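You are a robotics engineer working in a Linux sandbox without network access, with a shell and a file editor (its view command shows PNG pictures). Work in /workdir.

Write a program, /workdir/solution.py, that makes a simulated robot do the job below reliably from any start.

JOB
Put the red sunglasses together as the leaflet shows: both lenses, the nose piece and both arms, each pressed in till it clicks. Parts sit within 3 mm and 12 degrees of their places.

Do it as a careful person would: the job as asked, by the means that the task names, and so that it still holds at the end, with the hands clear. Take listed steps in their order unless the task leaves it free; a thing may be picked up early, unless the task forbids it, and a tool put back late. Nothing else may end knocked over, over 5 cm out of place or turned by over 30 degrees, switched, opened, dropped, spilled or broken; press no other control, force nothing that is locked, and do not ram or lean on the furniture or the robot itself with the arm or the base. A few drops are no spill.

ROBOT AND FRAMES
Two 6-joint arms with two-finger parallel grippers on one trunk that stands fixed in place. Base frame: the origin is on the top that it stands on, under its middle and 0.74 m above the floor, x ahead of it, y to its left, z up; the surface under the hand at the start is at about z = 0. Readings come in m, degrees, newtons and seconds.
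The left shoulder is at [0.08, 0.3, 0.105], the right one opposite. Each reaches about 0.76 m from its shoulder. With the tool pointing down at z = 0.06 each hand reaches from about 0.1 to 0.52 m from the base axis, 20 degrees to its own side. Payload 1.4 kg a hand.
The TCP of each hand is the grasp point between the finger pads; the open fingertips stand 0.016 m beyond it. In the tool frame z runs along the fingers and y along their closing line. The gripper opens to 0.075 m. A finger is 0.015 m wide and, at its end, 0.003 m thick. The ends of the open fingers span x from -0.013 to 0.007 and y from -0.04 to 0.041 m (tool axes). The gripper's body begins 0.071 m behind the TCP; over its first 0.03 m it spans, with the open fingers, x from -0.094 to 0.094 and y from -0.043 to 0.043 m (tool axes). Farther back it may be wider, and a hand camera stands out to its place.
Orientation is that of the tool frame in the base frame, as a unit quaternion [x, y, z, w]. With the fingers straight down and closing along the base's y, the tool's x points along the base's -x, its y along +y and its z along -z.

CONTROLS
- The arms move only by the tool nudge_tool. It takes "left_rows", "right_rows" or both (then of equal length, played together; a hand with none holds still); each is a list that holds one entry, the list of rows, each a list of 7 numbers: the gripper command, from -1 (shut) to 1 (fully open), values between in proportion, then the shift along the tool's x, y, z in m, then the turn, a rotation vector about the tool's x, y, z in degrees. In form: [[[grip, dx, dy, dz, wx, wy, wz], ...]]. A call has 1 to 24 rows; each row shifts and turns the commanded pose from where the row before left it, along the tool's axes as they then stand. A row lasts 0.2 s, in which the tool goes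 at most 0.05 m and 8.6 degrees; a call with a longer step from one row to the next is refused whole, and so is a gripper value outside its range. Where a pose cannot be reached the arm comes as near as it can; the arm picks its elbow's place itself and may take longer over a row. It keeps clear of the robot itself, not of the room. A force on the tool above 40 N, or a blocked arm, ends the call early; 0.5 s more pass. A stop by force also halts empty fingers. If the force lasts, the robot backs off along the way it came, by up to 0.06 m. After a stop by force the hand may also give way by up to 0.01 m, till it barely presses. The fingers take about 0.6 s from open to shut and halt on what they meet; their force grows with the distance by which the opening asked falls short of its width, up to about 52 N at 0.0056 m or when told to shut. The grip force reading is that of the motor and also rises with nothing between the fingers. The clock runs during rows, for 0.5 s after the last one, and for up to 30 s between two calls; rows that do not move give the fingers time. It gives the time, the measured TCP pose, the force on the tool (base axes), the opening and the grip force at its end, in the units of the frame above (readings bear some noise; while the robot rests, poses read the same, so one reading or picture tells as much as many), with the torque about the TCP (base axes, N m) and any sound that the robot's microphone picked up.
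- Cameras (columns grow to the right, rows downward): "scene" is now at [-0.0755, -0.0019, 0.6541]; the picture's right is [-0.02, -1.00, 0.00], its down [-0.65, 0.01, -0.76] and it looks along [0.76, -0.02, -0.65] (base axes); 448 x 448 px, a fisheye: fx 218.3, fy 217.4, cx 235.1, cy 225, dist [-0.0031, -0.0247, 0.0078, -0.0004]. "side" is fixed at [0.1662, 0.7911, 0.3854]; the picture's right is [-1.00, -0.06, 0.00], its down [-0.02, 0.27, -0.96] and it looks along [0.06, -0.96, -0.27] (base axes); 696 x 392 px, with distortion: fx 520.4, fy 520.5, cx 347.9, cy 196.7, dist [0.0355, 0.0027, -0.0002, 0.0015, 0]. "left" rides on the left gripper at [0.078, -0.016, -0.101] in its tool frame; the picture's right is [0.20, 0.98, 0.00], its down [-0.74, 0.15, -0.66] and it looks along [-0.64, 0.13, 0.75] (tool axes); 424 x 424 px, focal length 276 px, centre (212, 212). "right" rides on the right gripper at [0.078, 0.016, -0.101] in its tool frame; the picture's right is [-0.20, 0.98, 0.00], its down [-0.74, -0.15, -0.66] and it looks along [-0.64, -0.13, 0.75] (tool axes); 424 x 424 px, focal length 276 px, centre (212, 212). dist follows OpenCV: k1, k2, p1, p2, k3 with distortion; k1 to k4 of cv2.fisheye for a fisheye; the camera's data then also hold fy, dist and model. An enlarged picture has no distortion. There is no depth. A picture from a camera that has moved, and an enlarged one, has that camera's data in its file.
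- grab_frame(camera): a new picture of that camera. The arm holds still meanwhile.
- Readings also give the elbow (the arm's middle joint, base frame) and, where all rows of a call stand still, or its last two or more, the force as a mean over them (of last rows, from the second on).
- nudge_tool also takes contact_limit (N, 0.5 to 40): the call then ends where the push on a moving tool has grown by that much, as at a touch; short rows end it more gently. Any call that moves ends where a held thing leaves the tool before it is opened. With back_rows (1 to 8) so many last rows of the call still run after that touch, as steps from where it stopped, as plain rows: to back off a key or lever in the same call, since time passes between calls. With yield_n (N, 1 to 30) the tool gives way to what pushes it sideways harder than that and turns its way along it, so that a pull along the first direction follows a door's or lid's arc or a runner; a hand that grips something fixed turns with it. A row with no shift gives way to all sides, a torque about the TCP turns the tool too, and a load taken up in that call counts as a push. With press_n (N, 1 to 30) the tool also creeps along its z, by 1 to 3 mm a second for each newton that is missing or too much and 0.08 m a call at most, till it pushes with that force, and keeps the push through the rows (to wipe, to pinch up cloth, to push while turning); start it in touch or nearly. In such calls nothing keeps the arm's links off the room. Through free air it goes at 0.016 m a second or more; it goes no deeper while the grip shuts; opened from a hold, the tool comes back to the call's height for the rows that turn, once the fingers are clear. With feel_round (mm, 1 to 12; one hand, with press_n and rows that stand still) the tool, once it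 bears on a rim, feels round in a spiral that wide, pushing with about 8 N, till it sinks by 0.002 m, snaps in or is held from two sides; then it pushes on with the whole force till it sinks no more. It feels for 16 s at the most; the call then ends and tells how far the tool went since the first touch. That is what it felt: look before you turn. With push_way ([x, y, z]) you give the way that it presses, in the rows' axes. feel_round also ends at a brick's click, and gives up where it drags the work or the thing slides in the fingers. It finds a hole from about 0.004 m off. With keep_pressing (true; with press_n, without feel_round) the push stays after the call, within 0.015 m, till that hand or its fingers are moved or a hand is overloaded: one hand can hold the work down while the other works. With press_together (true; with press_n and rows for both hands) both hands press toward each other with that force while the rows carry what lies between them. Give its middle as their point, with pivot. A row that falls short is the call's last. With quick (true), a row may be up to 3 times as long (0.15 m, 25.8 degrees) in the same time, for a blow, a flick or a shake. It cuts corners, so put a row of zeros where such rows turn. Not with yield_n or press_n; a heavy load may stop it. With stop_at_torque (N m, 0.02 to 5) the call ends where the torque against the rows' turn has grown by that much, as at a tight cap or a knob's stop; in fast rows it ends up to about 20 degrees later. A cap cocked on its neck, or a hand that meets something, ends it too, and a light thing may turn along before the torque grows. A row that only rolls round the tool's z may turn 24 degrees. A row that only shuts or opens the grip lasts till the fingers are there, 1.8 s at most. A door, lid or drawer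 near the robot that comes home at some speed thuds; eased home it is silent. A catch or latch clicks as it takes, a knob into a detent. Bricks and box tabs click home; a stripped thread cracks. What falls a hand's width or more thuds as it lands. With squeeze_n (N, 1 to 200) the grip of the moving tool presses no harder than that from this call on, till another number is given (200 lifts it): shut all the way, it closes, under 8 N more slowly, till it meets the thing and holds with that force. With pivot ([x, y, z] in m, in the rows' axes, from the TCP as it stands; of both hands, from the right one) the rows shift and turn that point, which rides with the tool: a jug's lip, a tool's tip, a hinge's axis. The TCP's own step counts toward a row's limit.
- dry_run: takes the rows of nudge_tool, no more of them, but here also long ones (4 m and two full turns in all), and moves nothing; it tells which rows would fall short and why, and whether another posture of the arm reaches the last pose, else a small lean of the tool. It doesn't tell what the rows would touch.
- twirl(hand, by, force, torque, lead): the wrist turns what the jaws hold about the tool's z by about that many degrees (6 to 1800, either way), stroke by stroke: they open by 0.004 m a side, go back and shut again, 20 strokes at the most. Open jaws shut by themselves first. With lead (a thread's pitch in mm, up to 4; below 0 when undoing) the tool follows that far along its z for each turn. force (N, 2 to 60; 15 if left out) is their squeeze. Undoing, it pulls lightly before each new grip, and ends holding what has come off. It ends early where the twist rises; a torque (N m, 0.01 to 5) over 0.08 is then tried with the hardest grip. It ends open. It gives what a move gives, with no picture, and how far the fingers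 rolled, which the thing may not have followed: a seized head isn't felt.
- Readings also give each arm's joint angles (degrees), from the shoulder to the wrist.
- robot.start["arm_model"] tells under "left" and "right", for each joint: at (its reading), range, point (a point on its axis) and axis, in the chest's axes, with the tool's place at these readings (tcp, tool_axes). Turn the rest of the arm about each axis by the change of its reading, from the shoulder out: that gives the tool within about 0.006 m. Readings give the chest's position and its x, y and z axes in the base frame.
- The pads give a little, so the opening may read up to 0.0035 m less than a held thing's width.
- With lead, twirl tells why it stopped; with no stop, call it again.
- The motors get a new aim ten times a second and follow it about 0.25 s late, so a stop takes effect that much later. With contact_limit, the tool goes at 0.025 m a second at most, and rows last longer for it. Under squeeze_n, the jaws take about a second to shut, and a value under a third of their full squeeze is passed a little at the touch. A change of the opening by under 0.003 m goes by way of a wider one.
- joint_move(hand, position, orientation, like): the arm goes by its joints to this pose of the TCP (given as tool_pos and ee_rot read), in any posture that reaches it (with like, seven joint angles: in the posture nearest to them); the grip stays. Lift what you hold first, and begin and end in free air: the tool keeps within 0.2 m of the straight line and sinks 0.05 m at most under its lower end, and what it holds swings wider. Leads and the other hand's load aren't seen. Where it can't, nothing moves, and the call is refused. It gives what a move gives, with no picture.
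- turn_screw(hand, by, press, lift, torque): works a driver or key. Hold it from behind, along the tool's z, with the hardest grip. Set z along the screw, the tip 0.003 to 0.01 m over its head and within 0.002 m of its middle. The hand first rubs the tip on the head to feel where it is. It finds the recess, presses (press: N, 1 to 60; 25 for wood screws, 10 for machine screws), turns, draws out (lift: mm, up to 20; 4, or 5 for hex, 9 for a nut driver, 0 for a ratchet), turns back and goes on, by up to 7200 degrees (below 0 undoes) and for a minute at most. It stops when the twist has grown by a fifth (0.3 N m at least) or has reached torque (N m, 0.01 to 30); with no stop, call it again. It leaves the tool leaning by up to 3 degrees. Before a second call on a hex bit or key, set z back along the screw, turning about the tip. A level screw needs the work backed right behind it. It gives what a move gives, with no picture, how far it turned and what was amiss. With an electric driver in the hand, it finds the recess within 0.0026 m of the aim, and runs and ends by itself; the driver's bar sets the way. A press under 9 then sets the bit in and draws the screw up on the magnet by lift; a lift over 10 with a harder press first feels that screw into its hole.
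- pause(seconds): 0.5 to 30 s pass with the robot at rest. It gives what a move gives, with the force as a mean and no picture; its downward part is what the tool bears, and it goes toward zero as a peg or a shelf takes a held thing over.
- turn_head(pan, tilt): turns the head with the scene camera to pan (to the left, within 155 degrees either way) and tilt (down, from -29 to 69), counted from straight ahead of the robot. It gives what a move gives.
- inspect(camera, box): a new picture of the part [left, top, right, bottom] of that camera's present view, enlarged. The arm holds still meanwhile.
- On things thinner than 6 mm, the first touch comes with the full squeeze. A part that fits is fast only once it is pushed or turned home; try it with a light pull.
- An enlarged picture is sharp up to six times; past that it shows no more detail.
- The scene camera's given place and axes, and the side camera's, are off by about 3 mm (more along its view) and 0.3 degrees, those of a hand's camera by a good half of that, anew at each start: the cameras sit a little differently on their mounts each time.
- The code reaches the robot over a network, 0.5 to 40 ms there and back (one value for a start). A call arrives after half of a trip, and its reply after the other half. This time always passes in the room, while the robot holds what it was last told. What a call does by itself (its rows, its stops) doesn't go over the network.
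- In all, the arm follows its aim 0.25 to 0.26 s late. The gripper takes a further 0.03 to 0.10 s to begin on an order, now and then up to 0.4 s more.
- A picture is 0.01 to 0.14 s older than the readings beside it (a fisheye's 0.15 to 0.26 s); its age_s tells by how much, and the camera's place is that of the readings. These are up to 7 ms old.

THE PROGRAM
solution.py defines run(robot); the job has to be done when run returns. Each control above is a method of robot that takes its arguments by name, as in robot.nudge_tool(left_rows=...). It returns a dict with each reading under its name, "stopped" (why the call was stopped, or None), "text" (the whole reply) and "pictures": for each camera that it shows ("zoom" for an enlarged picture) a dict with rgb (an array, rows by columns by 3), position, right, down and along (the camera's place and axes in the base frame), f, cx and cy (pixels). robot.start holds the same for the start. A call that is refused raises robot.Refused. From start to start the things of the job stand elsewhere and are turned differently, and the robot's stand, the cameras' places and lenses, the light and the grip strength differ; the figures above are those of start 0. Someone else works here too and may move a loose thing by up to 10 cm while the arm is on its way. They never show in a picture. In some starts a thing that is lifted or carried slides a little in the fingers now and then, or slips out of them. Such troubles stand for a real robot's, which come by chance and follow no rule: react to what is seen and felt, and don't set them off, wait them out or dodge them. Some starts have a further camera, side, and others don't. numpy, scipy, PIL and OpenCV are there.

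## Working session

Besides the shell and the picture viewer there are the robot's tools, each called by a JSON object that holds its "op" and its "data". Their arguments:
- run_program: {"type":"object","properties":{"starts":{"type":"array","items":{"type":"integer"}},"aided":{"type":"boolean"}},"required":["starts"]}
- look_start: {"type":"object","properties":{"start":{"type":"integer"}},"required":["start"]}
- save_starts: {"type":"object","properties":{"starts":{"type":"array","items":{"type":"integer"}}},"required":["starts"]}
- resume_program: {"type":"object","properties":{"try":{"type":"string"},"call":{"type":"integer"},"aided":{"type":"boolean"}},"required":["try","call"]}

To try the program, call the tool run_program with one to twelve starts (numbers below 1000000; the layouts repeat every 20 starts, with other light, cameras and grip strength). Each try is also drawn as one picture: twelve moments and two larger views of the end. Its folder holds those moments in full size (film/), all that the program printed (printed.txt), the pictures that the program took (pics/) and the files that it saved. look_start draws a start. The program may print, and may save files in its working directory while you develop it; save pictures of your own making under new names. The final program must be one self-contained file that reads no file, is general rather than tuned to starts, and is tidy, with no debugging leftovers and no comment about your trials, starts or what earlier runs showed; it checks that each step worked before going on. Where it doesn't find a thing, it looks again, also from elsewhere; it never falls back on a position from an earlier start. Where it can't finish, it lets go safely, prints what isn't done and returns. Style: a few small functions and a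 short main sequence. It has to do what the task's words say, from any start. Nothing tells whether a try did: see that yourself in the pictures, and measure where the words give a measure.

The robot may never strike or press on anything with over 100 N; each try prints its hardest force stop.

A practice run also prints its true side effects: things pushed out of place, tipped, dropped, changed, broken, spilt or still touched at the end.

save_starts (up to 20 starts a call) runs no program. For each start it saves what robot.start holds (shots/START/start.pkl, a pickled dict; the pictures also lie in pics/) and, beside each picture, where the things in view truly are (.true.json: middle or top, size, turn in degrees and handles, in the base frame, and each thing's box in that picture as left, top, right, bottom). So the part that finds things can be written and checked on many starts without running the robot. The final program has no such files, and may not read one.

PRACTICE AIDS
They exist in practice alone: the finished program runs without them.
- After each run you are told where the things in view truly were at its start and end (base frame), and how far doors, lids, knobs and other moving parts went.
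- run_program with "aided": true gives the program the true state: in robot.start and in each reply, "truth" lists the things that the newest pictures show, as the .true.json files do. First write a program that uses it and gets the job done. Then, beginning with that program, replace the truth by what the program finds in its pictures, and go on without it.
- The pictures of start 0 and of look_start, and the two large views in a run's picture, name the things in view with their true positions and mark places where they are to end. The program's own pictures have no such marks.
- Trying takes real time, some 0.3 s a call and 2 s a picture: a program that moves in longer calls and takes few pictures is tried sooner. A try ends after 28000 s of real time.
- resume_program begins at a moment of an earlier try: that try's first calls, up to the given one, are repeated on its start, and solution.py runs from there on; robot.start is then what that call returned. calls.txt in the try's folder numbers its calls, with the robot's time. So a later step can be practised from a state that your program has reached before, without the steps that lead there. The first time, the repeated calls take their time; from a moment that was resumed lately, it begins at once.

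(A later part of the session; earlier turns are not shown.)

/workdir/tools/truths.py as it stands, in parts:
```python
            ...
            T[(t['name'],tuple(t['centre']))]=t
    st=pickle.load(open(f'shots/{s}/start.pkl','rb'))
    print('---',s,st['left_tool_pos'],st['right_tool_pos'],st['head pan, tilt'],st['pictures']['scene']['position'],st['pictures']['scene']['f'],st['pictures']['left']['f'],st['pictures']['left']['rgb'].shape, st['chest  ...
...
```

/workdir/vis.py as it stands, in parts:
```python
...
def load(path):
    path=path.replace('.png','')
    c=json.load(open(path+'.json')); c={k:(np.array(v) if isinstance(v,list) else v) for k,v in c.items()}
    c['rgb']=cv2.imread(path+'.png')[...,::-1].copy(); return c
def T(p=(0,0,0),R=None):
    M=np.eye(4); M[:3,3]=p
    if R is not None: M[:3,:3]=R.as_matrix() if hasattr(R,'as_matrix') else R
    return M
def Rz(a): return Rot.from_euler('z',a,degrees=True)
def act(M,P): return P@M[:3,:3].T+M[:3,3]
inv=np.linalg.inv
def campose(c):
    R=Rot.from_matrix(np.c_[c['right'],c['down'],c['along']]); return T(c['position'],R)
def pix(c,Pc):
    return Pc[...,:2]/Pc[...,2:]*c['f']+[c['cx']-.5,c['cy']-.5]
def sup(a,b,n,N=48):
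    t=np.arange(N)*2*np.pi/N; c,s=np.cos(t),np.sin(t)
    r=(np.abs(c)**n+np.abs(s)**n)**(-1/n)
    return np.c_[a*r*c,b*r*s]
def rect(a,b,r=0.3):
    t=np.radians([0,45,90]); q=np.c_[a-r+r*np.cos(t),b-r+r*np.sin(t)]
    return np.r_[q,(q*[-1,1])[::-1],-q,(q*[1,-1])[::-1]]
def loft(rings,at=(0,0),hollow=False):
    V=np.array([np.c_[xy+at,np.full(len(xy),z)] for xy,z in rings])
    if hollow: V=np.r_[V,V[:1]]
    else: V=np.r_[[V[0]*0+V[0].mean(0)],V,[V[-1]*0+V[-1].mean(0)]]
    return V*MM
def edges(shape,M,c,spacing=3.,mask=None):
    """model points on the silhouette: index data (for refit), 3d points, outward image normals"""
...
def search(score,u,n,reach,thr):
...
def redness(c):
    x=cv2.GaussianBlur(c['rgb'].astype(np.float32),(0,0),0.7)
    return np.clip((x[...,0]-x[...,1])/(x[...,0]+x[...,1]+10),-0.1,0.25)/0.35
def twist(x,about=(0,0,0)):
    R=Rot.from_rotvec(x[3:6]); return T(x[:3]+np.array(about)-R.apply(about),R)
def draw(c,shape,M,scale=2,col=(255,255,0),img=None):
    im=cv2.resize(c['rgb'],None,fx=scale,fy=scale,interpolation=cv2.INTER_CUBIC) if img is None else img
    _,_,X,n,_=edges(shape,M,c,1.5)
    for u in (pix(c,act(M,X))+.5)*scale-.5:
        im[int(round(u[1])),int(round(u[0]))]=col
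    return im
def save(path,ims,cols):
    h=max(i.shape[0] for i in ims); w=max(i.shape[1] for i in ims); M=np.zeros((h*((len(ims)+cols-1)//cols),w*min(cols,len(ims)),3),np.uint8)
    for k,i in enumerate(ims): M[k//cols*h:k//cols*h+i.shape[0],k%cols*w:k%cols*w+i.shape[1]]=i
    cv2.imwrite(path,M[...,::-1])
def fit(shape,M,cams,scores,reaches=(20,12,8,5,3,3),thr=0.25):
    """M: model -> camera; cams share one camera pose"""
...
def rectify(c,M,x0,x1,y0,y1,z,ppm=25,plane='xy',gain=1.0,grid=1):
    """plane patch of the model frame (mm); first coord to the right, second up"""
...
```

{"op": "run_program", "data": {"starts": [0]}}

```text
start 0: the program ran to its end; ended at 32 s after 53 calls; force stops 0; side effects: none; picture: runs/007_start0/film.png
truly, at the start (base frame, m): dark lens middle [0.194, 0.07, 0.024], turned -90.0 degrees; sunglasses arm middle [0.297, 0.062, 0.08], turned -90.0 degrees; dark lens middle [0.194, -0.23, 0.024], turned -90.0 degrees; sunglasses arm middle [0.297, -0.218, 0.08], turned -90.0 degrees; nose piece middle [0.322, -0.156, 0.015], turned -29.0 degrees; green work board middle [0.284, -0.08, 0.019], turned -90.0 degrees; sunglasses frame middle [0.224, -0.08, 0.016], turned -90.0 degrees; leaflet middle [0.58, -0.054, 0.133], turned -90.0 degrees; folded grey t-shirt middle [0.1, 0.598, 0.029], turned -89.0 degrees; folded grey t-shirt middle [0.107, 0.601, 0.009], turned -91.0 degrees
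truly, at the end (base frame, m): dark lens middle [0.194, 0.07, 0.024], turned -90.0 degrees; sunglasses arm middle [0.297, 0.062, 0.08], turned -90.0 degrees; dark lens middle [0.194, -0.23, 0.024], turned -90.0 degrees; sunglasses arm middle [0.297, -0.218, 0.08], turned -90.0 degrees; nose piece middle [0.322, -0.156, 0.015], turned -29.0 degrees; sunglasses frame middle [0.224, -0.08, 0.016], turned -90.0 degrees; green work board middle [0.284, -0.08, 0.019], turned -90.0 degrees; folded grey t-shirt middle [0.1, 0.598, 0.029], turned -89.0 degrees; folded grey t-shirt middle [0.107, 0.601, 0.009], turned -91.0 degrees; leaflet middle [0.58, -0.054, 0.133], turned -90.0 degrees
go 15.5 [179.4 -79.8 140.4] [0.23 0.34 0.  ] [-1.1, -2.9, -2.7] [53.2, 0.5, 0.0, 100.6, 78.9, 89.6, 53.2] 0.075 None []
go 18.5 [179.6 -80.1 118.9] [-0.13  0.25 89.68] [0.0, 0.2, 0.2] [65.6, 4.0, 0.0, 101.8, 74.3, 90.0, -24.1] 0.075 None []
go 19.6 [ 224.2 -110.2   70. ] [-0.13  0.13 89.84] [-0.1, 0.5, 2.1] [54.9, 4.5, 0.0, 112.6, 63.0, 90.0, -34.9] 0.075 None []
go 20.3 [ 224.2 -110.2   60.8] [-0.13  0.13 89.84] [-0.2, -0.4, 1.9] [54.9, 5.0, 0.0, 114.2, 60.9, 90.0, -34.9] 0.075 None []
go 21.0 [ 224.2 -110.2   50.9] [-0.13  0.13 89.92] [-1.2, -0.7, 2.0] [54.9, 5.6, 0.0, 115.9, 58.6, 90.0, -35.0] 0.075 None []
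go 21.8 [ 225.3 -110.4   49.8] [-0.13  0.25 89.92] [-2.5, -2.4, -1.7] [54.7, 5.9, 0.0, 115.7, 58.6, 90.0, -35.2] 0.075 None []
go 22.5 [ 227.7 -110.3   49.6] [ 0.    0.25 89.84] [-3.8, -1.6, -0.3] [54.4, 6.2, 0.0, 115.5, 58.5, 90.0, -35.5] 0.075 None []
go 23.2 [ 226.5 -109.4   49.8] [-0.13  0.25 90.08] [1.2, 0.3, -0.1] [54.6, 6.2, 0.0, 115.5, 58.5, 90.0, -35.4] 0.075 None []
go 23.9 [ 224.9 -109.7   49.7] [-0.13  0.25 90.16] [2.4, 2.1, 0.2] [54.9, 6.0, 0.0, 115.7, 58.5, 90.0, -35.3] 0.075 None []
go 24.7 [ 224.6 -108.6   49.9] [-0.13  0.25 90.32] [-0.9, -3.6, -1.5] [55.1, 6.1, 0.0, 115.6, 58.5, 90.0, -35.2] 0.075 None []
go 25.4 [ 224.5 -106.4   50. ] [-0.13  0.25 90.32] [-1.3, -3.0, -0.3] [55.4, 6.4, 0.0, 115.2, 58.6, 90.0, -34.9] 0.075 None []
go 26.1 [ 224.7 -107.3   49.5] [-0.13  0.25 90.16] [2.3, 1.9, -0.2] [55.3, 6.3, 0.0, 115.4, 58.5, 90.0, -35.0] 0.075 None []
go 26.8 [ 224.  -109.3   49.5] [-0.13  0.25 90.16] [2.6, 2.7, 0.9] [55.1, 6.0, 0.0, 115.8, 58.5, 90.0, -35.0] 0.075 None []
go 27.6 [ 224.3 -109.3   47.1] [-0.    0.13 90.  ] [-0.2, 1.8, 0.9] [55.0, 6.1, 0.0, 116.3, 57.8, 90.0, -35.0] 0.075 None []
go 28.3 [ 223.7 -109.7   48.7] [-0.    0.25 90.16] [-0.1, -0.4, -2.7] [55.1, 5.9, 0.0, 116.1, 58.2, 90.0, -35.0] 0.075 None []
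go 29.0 [ 224.1 -109.4   52.2] [-0.    0.13 90.16] [0.1, 0.0, -2.0] [55.1, 5.7, 0.0, 115.5, 59.0, 90.0, -35.0] 0.075 None []
go 29.7 [ 238.4 -110.2   50.1] [-0.13  0.25 89.84] [-2.6, -2.4, -0.5] [52.7, 7.5, 0.0, 113.9, 58.8, 90.0, -37.2] 0.075 None []
go 30.4 [ 210.  -110.8   49. ] [-0.13  0.38 90.32] [2.4, 3.8, 0.3] [57.3, 4.2, 0.0, 117.9, 58.2, 90.0, -33.0] 0.075 None []
go 31.2 [ 223.8 -124.6   48.7] [-0.13  0.38 89.84] [1.9, 2.4, 0.6] [53.2, 3.5, 0.0, 118.7, 58.2, 90.0, -36.6] 0.075 None []
go 31.9 [224.2 -95.2  48.8] [-0.13  0.13 90.16] [-1.6, -3.2, -2.1] [56.6, 8.3, 0.0, 113.3, 58.5, 90.0, -33.6] 0.075 None []
```

```bash
cd /workdir; cat > models.py <<'EOF'
from vis import *
def frame_shape():
    S=[]; O=lambda d: sup(24-d,30-d,3)
    for s in (-1,1):
        S.append(loft([(O(.85),0),(O(0),.85),(O(0),5),(O(.85),5.85),(O(2.6),5.85),(O(3.7),4),(O(3.7),1.5),(O(6.7),1.5),(O(6.7),0)],(0,s*34.4),True))
        S.append(loft([(rect(7.5,5.15,1.9),0),(rect(7.5,5.15,1.9),14.5),(rect(7,4.65,1.9),15)],(7.9,s*68.3)))
    S.append(loft([(rect(5.25,9),0),(rect(5.25,9),5.85)],(7.9,0)))
    S.append(loft([(sup(2.1,2.1,2,12),5),(sup(2.1,2.1,2,12),11.5),(sup(1.4,1.4,2,12),12.5)],(8,0)))
    return S
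FRAME=frame_shape()
EOF
cat > tools/t.py <<'EOF'
import sys; sys.path.insert(0,'/workdir')
from models import *; import pickle
np.set_printoptions(precision=2,suppress=True,linewidth=200)
log=pickle.load(open('runs/007_start0/log.pkl','rb'))
tool=lambda r,h: T(r[h+'_tool_pos'],Rot.from_quat(r[h+'_ee_rot']))
ims=[]
for k,(tag,r,c) in enumerate(log[:4]):
    M=inv(campose(c))@tool(r,'left')@np.diag([1,-1,-1,1.])
    ims.append(rectify(c,M,-170,110,-25,260,0,ppm=2.2,plane='xz',grid=20,gain=1.8) if k<2 else rectify(c,M,-110,110,-25,260,0,ppm=2.2,plane='yz',grid=20,gain=1.8))
save('view/a.png',ims,2)
W=T([0.224,-0.08,0.008]); F=T([0.229,-0.087,0.012],Rot.from_rotvec([-2,.7,1.1],degrees=True))
for tag,r,c in log[4:]:
    C=campose(c); M,e,n=fit(FRAME,inv(C)@F,[c],[redness(c)]); F=C@M
    Tr=tool(r,'right'); Tt=W@inv(M)@inv(C)@Tr
    print(Tr[:3,3]*1000,(Tt[:3,3]-Tr[:3,3])*1000,Rot.from_matrix(Tt[:3,:3]@Tr[:3,:3].T).as_rotvec(degrees=True),round(e,2),n)
EOF
python3 tools/t.py
```

```text
[ 224.2 -110.2   70. ] [-6.53  5.65 -4.6 ] [ 2.17 -1.17 -1.13] 0.38 490
[ 224.2 -110.2   60.8] [-6.23  5.44 -4.89] [ 2.18 -1.17 -1.03] 0.43 509
[ 224.2 -110.2   50.9] [-6.46  5.58 -4.55] [ 2.25 -1.16 -0.95] 0.4 528
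[ 225.3 -110.4   49.8] [-6.26  5.47 -4.84] [ 2.23 -1.21 -0.94] 0.4 525
[ 227.7 -110.3   49.6] [-6.21  5.93 -4.83] [ 2.22 -1.27 -0.95] 0.38 531
[ 226.5 -109.4   49.8] [-5.32  4.93 -4.87] [ 2.21 -1.21 -1.18] 0.4 529
[ 224.9 -109.7   49.7] [-4.99  4.81 -4.92] [ 2.18 -1.14 -1.2 ] 0.42 531
[ 224.6 -108.6   49.9] [-5.28  4.71 -4.81] [ 2.22 -1.29 -1.17] 0.39 530
[ 224.5 -106.4   50. ] [-5.34  4.79 -4.91] [ 2.24 -1.26 -1.18] 0.38 539
[ 224.7 -107.3   49.5] [-5.66  5.43 -4.89] [ 2.14 -1.29 -1.08] 0.37 539
[ 224.  -109.3   49.5] [-6.15  5.82 -4.86] [ 2.17 -1.2  -0.95] 0.41 533
[ 224.3 -109.3   47.1] [-6.29  5.82 -4.44] [ 2.18 -1.27 -0.92] 0.41 537
[ 223.7 -109.7   48.7] [-6.03  5.54 -5.06] [ 2.19 -1.23 -1.02] 0.37 536
[ 224.1 -109.4   52.2] [-6.11  5.55 -5.24] [ 2.18 -1.24 -0.99] 0.38 524
[ 238.4 -110.2   50.1] [-6.02  5.44 -4.64] [ 2.16 -0.95 -1.07] 0.41 533
[ 210.  -110.8   49. ] [-5.9   5.47 -5.16] [ 2.07 -0.94 -0.97] 0.39 526
[ 223.8 -124.6   48.7] [-5.7   5.52 -4.96] [ 2.17 -0.99 -1.14] 0.46 481
[224.2 -95.2  48.8] [-5.29  5.27 -4.8 ] [ 2.11 -1.21 -1.19] 0.4 579
```

View /workdir/view/a.png

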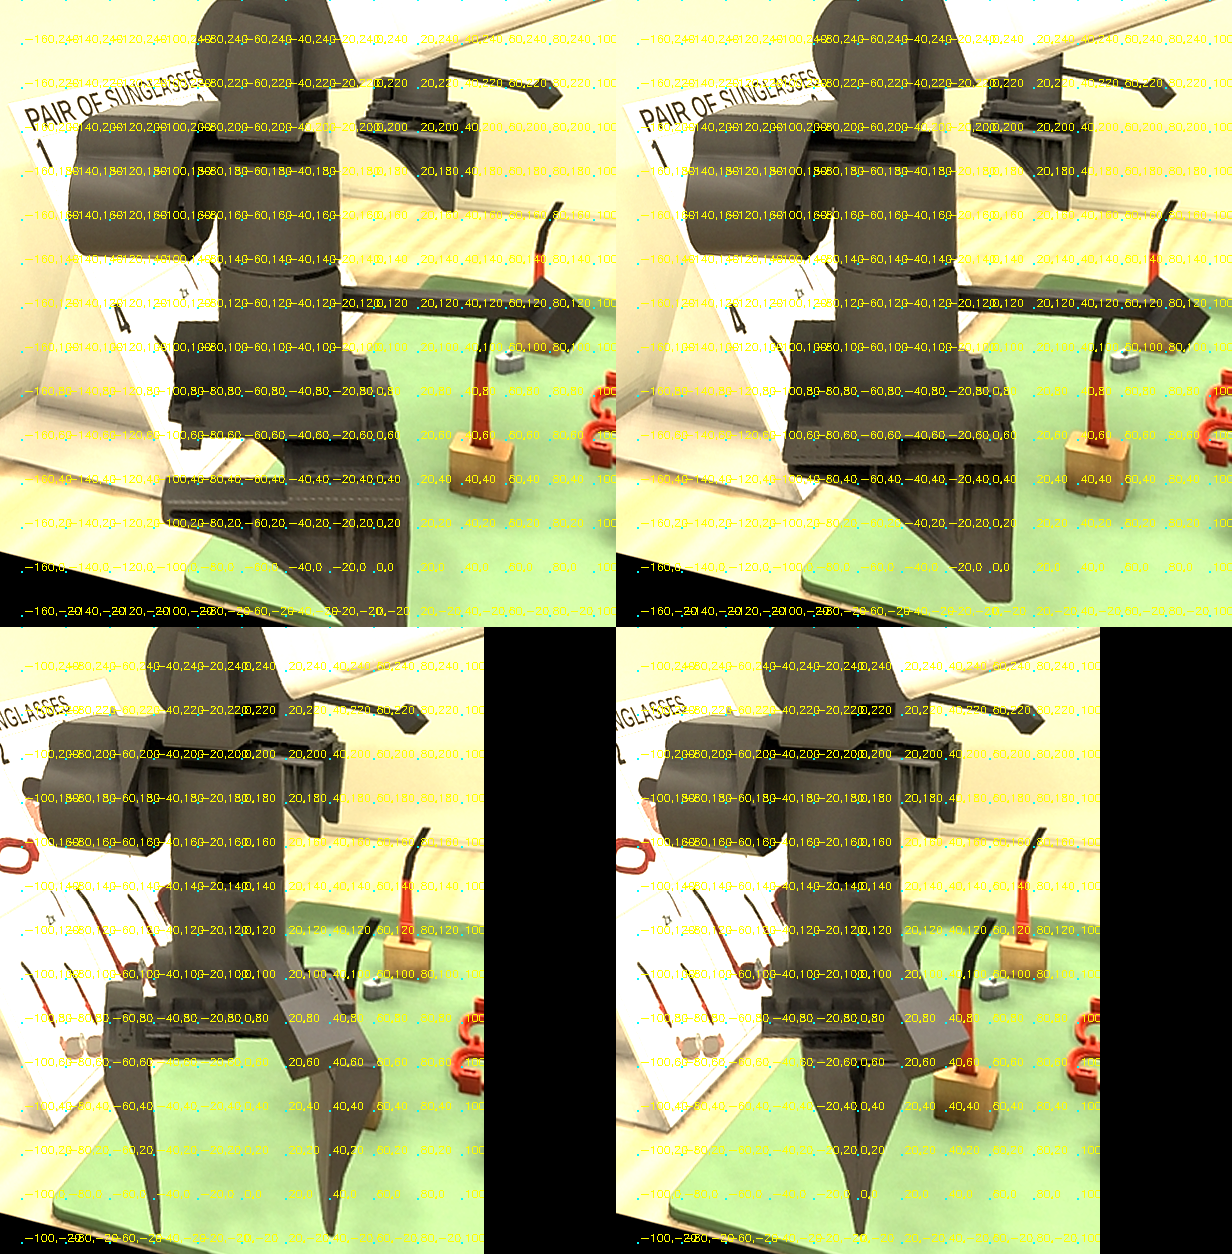

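```bash
cd /workdir
cat > tools/fitshape.py <<'EOF'
import sys; sys.path.insert(0,'/workdir')
from vis import *
from scipy.optimize import least_squares
np.set_printoptions(precision=2,suppress=True,linewidth=200)
def fitshape(make,p,keys,G,SC,Ms,extra=lambda q:[],reaches=(10,8,6,4,3,3,3),thr=.25,prior=(0,0,0,0,0,0),keep=None):
    M0=list(Ms)
    for reach in reaches:
        S=[make(p,i) for i in range(len(G))]; D=[]
        for i,(g,scs) in enumerate(zip(G,SC)):
            for c,sc in zip(g,scs):
                E,t,X,n,_=edges(S[i],Ms[i],c); u=pix(c,act(Ms[i],X)); d,ok=search(sc,u,n,reach,thr)
                if keep: ok&=keep(X)
                D.append((i,c,E[ok],t[ok],n[ok],(u+d[:,None]*n)[ok]))
        def res(x):
            q=dict(p); q.update({k:p[k]+v for k,v in zip(keys,x)}); y=x[len(keys):].reshape(-1,6)*1e-3; r=[]
            for i,c,E,t,n,v in D:
                P=np.concatenate([V.reshape(-1,3) for V in make(q,i)]); M=Ms[i]@twist(y[i]); dM=inv(M0[i])@M
                r+=[((pix(c,act(M,P[E[:,0]]*(1-t[:,None])+P[E[:,1]]*t[:,None]))-v)*n).sum(1)]
                r+=[np.tile(np.r_[dM[:3,3]*1000,Rot.from_matrix(dM[:3,:3]).as_rotvec(degrees=True)]*prior/5,25)]
            return np.concatenate(r+[x[:len(keys)]*0.5,np.tile(extra(q),400)])
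        o=least_squares(res,np.zeros(len(keys)+6*len(G)),loss='cauchy',f_scale=reach/4,max_nfev=8)
        p.update({k:p[k]+v for k,v in zip(keys,o.x)}); Ms=[M@twist(y) for M,y in zip(Ms,o.x[len(keys):].reshape(-1,6)*1e-3)]
    print(np.percentile(np.abs(o.fun),[50,80]),{k:round(float(v),2) for k,v in p.items()})
    return p,Ms
def centre(S,M,c,sc,thr,grow=61):
    m=edges(S,M,c)[4]; a=np.argwhere(m).mean(0)[::-1]; red=(sc>thr)&(cv2.dilate(m,np.ones((grow,grow)))>0)
    b=np.argwhere(red).mean(0)[::-1]; d=(b-a)/c['f']
    return T(R=Rot.from_rotvec([-d[1],d[0],0]))@M
EOF
cat > tools/t.py <<'EOF'
import sys; sys.path.insert(0,'/workdir/tools')
from fitshape import *
def grey(c):
    x=cv2.GaussianBlur(c['rgb'].astype(np.float32),(0,0),0.8); return (x[...,2]+3)/(x[...,:2].max(2)+3)/0.2
def nose(p,i=0):
    g=type('g',(),p); S=[loft([(sup(g.r-g.c,g.r-g.c,2,24),0),(sup(g.r,g.r,2,24),g.c),(sup(g.r,g.r,2,24),g.h-g.c),(sup(g.r-g.c,g.r-g.c,2,24),g.h)])]
    for s in (-1,1):
        a=np.radians(s*g.a); R=np.array([[np.cos(a),-np.sin(a)],[np.sin(a),np.cos(a)]])
        w=lambda d:(rect(g.l/2-d,g.t/2-d,.5)+[-g.l/2,0])@R+[-1,s*g.y]
        S.append(loft([(w(.3),g.z0),(w(0),g.z0+.4),(w(0),g.z1-.4),(w(.3),g.z1)]))
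    return S
p=dict(r=5.5,c=.5,h=14,a=8,l=21,t=3,y=4,z0=0,z1=14)
fs=['runs/006_start0/pics/%03d_zoom'%i for i in (26,29,32)]+['runs/002_start0/pics/009_zoom','runs/002_start0/pics/010_zoom']
G=[[load(f)] for f in fs]; SC=[[grey(g[0])] for g in G]
W=T([0.322,-0.156,0.008],Rz(61))@T([0.008,0,0]); Ms=[]
for g,sc in zip(G,SC):
    c=g[0]; M=inv(campose(c))@W
    if c['rgb'].shape[1]==424:
        M=inv(campose(c))@T([0.004,-0.006,0.004])@W@T(R=Rot.from_rotvec([-1.5,2,1],degrees=True)); M=centre(nose(p),M,c,sc[0],4.3,301)
    else: M=centre(nose(p),M,c,sc[0],4.2,15)
    M,e,n=fit(nose(p),M,g,sc); Ms.append(M)
p,Ms=fitshape(nose,p,list(p),G,SC,Ms,extra=lambda q:[(q['h']-14)*2])
for g,M in zip(G,Ms):
    F=campose(g[0])@M; print(F[:3,3]*1000,Rot.from_matrix(F[:3,:3]).as_euler('xyz',degrees=True))
P=np.concatenate([V.reshape(-1,3) for V in nose(p)]); print(P.min(0)*1000,P.max(0)*1000)
save('view/a.png',[draw(G[i][0],nose(p),Ms[i],1.3) for i in range(3)],3)
EOF
python3 tools/t.py
```

```text
[0.   0.32] {'r': 6.49, 'c': 0.51, 'h': 14.0, 'a': 6.66, 'l': 20.69, 't': 3.71, 'y': 4.65, 'z0': -0.07, 'z1': 13.4}
[ 322.45 -152.93   11.26] [11.31  8.9  52.65]
[ 328.51 -155.94    6.94] [-1.69  2.1  62.21]
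[ 327.97 -156.42    5.33] [-0.86  2.09 61.66]
[ 337.2  -223.39  -18.91] [-1.94 -1.96 64.36]
[ 336.43 -217.64  -16.91] [-1.7  -1.34 63.52]
[-21.71  -8.84  -0.07] [ 6.49  8.84 14.  ]
```

View /workdir/view/a.png

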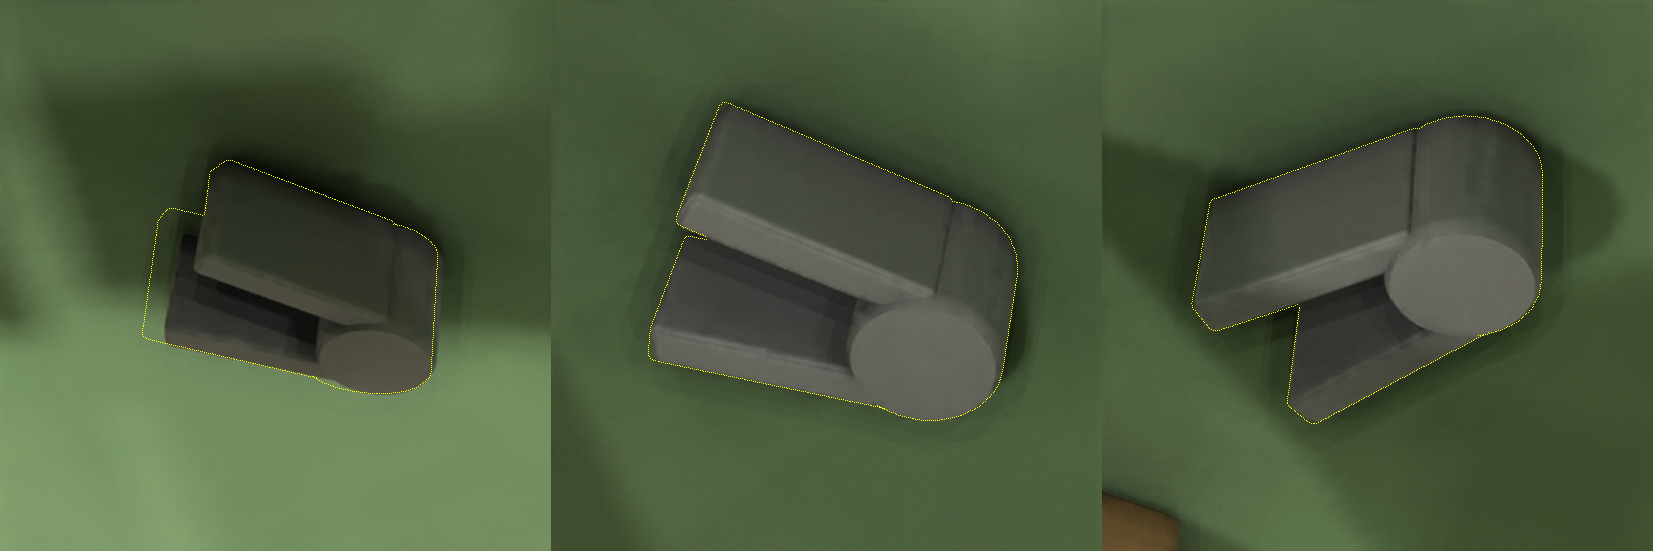

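```bash
cd /workdir
cat > tools/t.py <<'EOF'
import sys; sys.path.insert(0,'/workdir/tools')
from fitshape import *; import pickle
def dark(c):
    x=cv2.GaussianBlur(c['rgb'].astype(np.float32),(0,0),0.5); return -x[...,1]/60
G=[];Ms=[];Wd=[]
for s in range(20):
    st=pickle.load(open(f'shots/{s}/start.pkl','rb'))
    for h in ('left','right'):
        c=st['pictures'][h]; G.append([c]); Wd.append(st[h+'_width']*500)
        Ms.append(inv(campose(c))@T(st[h+'_tool_pos'],Rot.from_quat(st[h+'_ee_rot'])))
print(np.mean([inv(M) for M in Ms[0::2]],0).round(4)*100,np.mean([inv(M) for M in Ms[1::2]],0).round(4)*100, np.std([inv(M)[:3,3] for M in Ms[1::2]],0)*1000)
SC=[[dark(g[0])] for g in G]
def fingers(p,i):
    g=type('g',(),p); S=[]
    for s in (-1,1):
        R=[]
        for z,x0,x1,y0,y1 in [(-14,g.r2,g.f2,g.i2,g.o2),(0,g.r1,g.f1,0,g.o1),(14.8,-8,7,0,g.o0),(16,-7,g.fc,g.ic,g.o0-g.oc)]:
            R.append((rect((x1-x0)/2,(y1-y0)/2,.4)+[(x1+x0)/2,s*(Wd[i]+(y0+y1)/2)],z))
        S.append(loft(R))
    return S
p=dict(r2=-36,f2=7,i2=0,o2=10,r1=-22,f1=7,o1=6,o0=3,fc=6,ic=.3,oc=.3)
M0=list(Ms)
for it in range(3):
    for i,(g,sc) in enumerate(zip(G,SC)):
        S=fingers(p,i); c=g[0]; M=Ms[i]
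        for reach in (8,5,3,2):
            _,_,X,n,_=edges(S,M,c,1.5); u=pix(c,act(M,X)); d,ok=search(sc[0],u,n,reach,.2); ok&=X[:,2]>-.012; X,n,v=X[ok],n[ok],(u+d[:,None]*n)[ok]
            o=least_squares(lambda x:((pix(c,act(M@T(x/1000),X))-v)*n).sum(1),np.zeros(3),loss='cauchy',f_scale=reach/4); M=M@T(o.x/1000)
        Ms[i]=M
    D=np.array([(inv(a)@b)[:3,3]*1000 for a,b in zip(M0,Ms)]); print(D[0::2].mean(0),D[1::2].mean(0),D.std(0))
    idx=list(range(8))
    p,_=fitshape(fingers,p,list(p),G[:10],SC[:10],Ms[:10],reaches=(3,2),thr=.2,prior=np.array([.3,.3,.3,100,100,100]),keep=lambda X:X[:,2]>-.012)
print(D[:8])
save('view/a.png',[draw(G[i][0],fingers(p,i),Ms[i],4)[500:950,400:1400] for i in range(4)],2)
EOF
time python3 tools/t.py
```

```text
[[ 20.21 -73.85 -64.33   7.78]
 [ 97.94  15.2   13.32  -1.61]
 [ -0.06 -65.69  75.4  -10.16]
 [  0.     0.     0.   100.  ]] [[-20.24 -73.85 -64.31   7.77]
 [ 97.93 -15.21 -13.35   1.6 ]
 [  0.08 -65.69  75.4  -10.12]
 [  0.     0.     0.   100.  ]] [0.26 0.25 0.15]
[-0.22 -0.04 -5.21] [-0.19 -0.28 -5.02] [1.46 1.23 1.43]
[0.03 0.13] {'r2': -32.26, 'f2': 7.02, 'i2': 0.8, 'o2': 7.93, 'r1': -20.0, 'f1': 6.5, 'o1': 5.55, 'o0': 2.66, 'fc': 6.14, 'ic': -0.31, 'oc': 0.3}
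[ 0.33 -0.08 -2.88] [ 0.36 -0.23 -2.79] [1.46 1.2  1.41]
[0.02 0.13] {'r2': -32.34, 'f2': 6.46, 'i2': 0.82, 'o2': 7.83, 'r1': -20.06, 'f1': 6.16, 'o1': 5.44, 'o0': 2.14, 'fc': 5.79, 'ic': -0.24, 'oc': 0.3}
[ 0.75 -0.09 -2.57] [ 0.78 -0.22 -2.44] [1.46 1.2  1.4 ]
[0.   0.14] {'r2': -32.37, 'f2': 6.47, 'i2': 0.82, 'o2': 7.84, 'r1': -20.08, 'f1': 6.17, 'o1': 5.43, 'o0': 2.16, 'fc': 5.8, 'ic': -0.25, 'oc': 0.3}
[[-0.21 -0.5  -0.77]
 [ 1.37 -0.47 -2.93]
 [ 1.61  0.67 -4.39]
 [ 0.73 -1.17 -2.26]
 [ 4.12 -1.51 -4.15]
 [ 0.25 -1.28 -3.36]
 [ 2.14 -0.19 -5.22]
 [-0.22  0.49 -3.47]]
real	0m19.063s
user	0m20.566s
sys	0m0.293s
```

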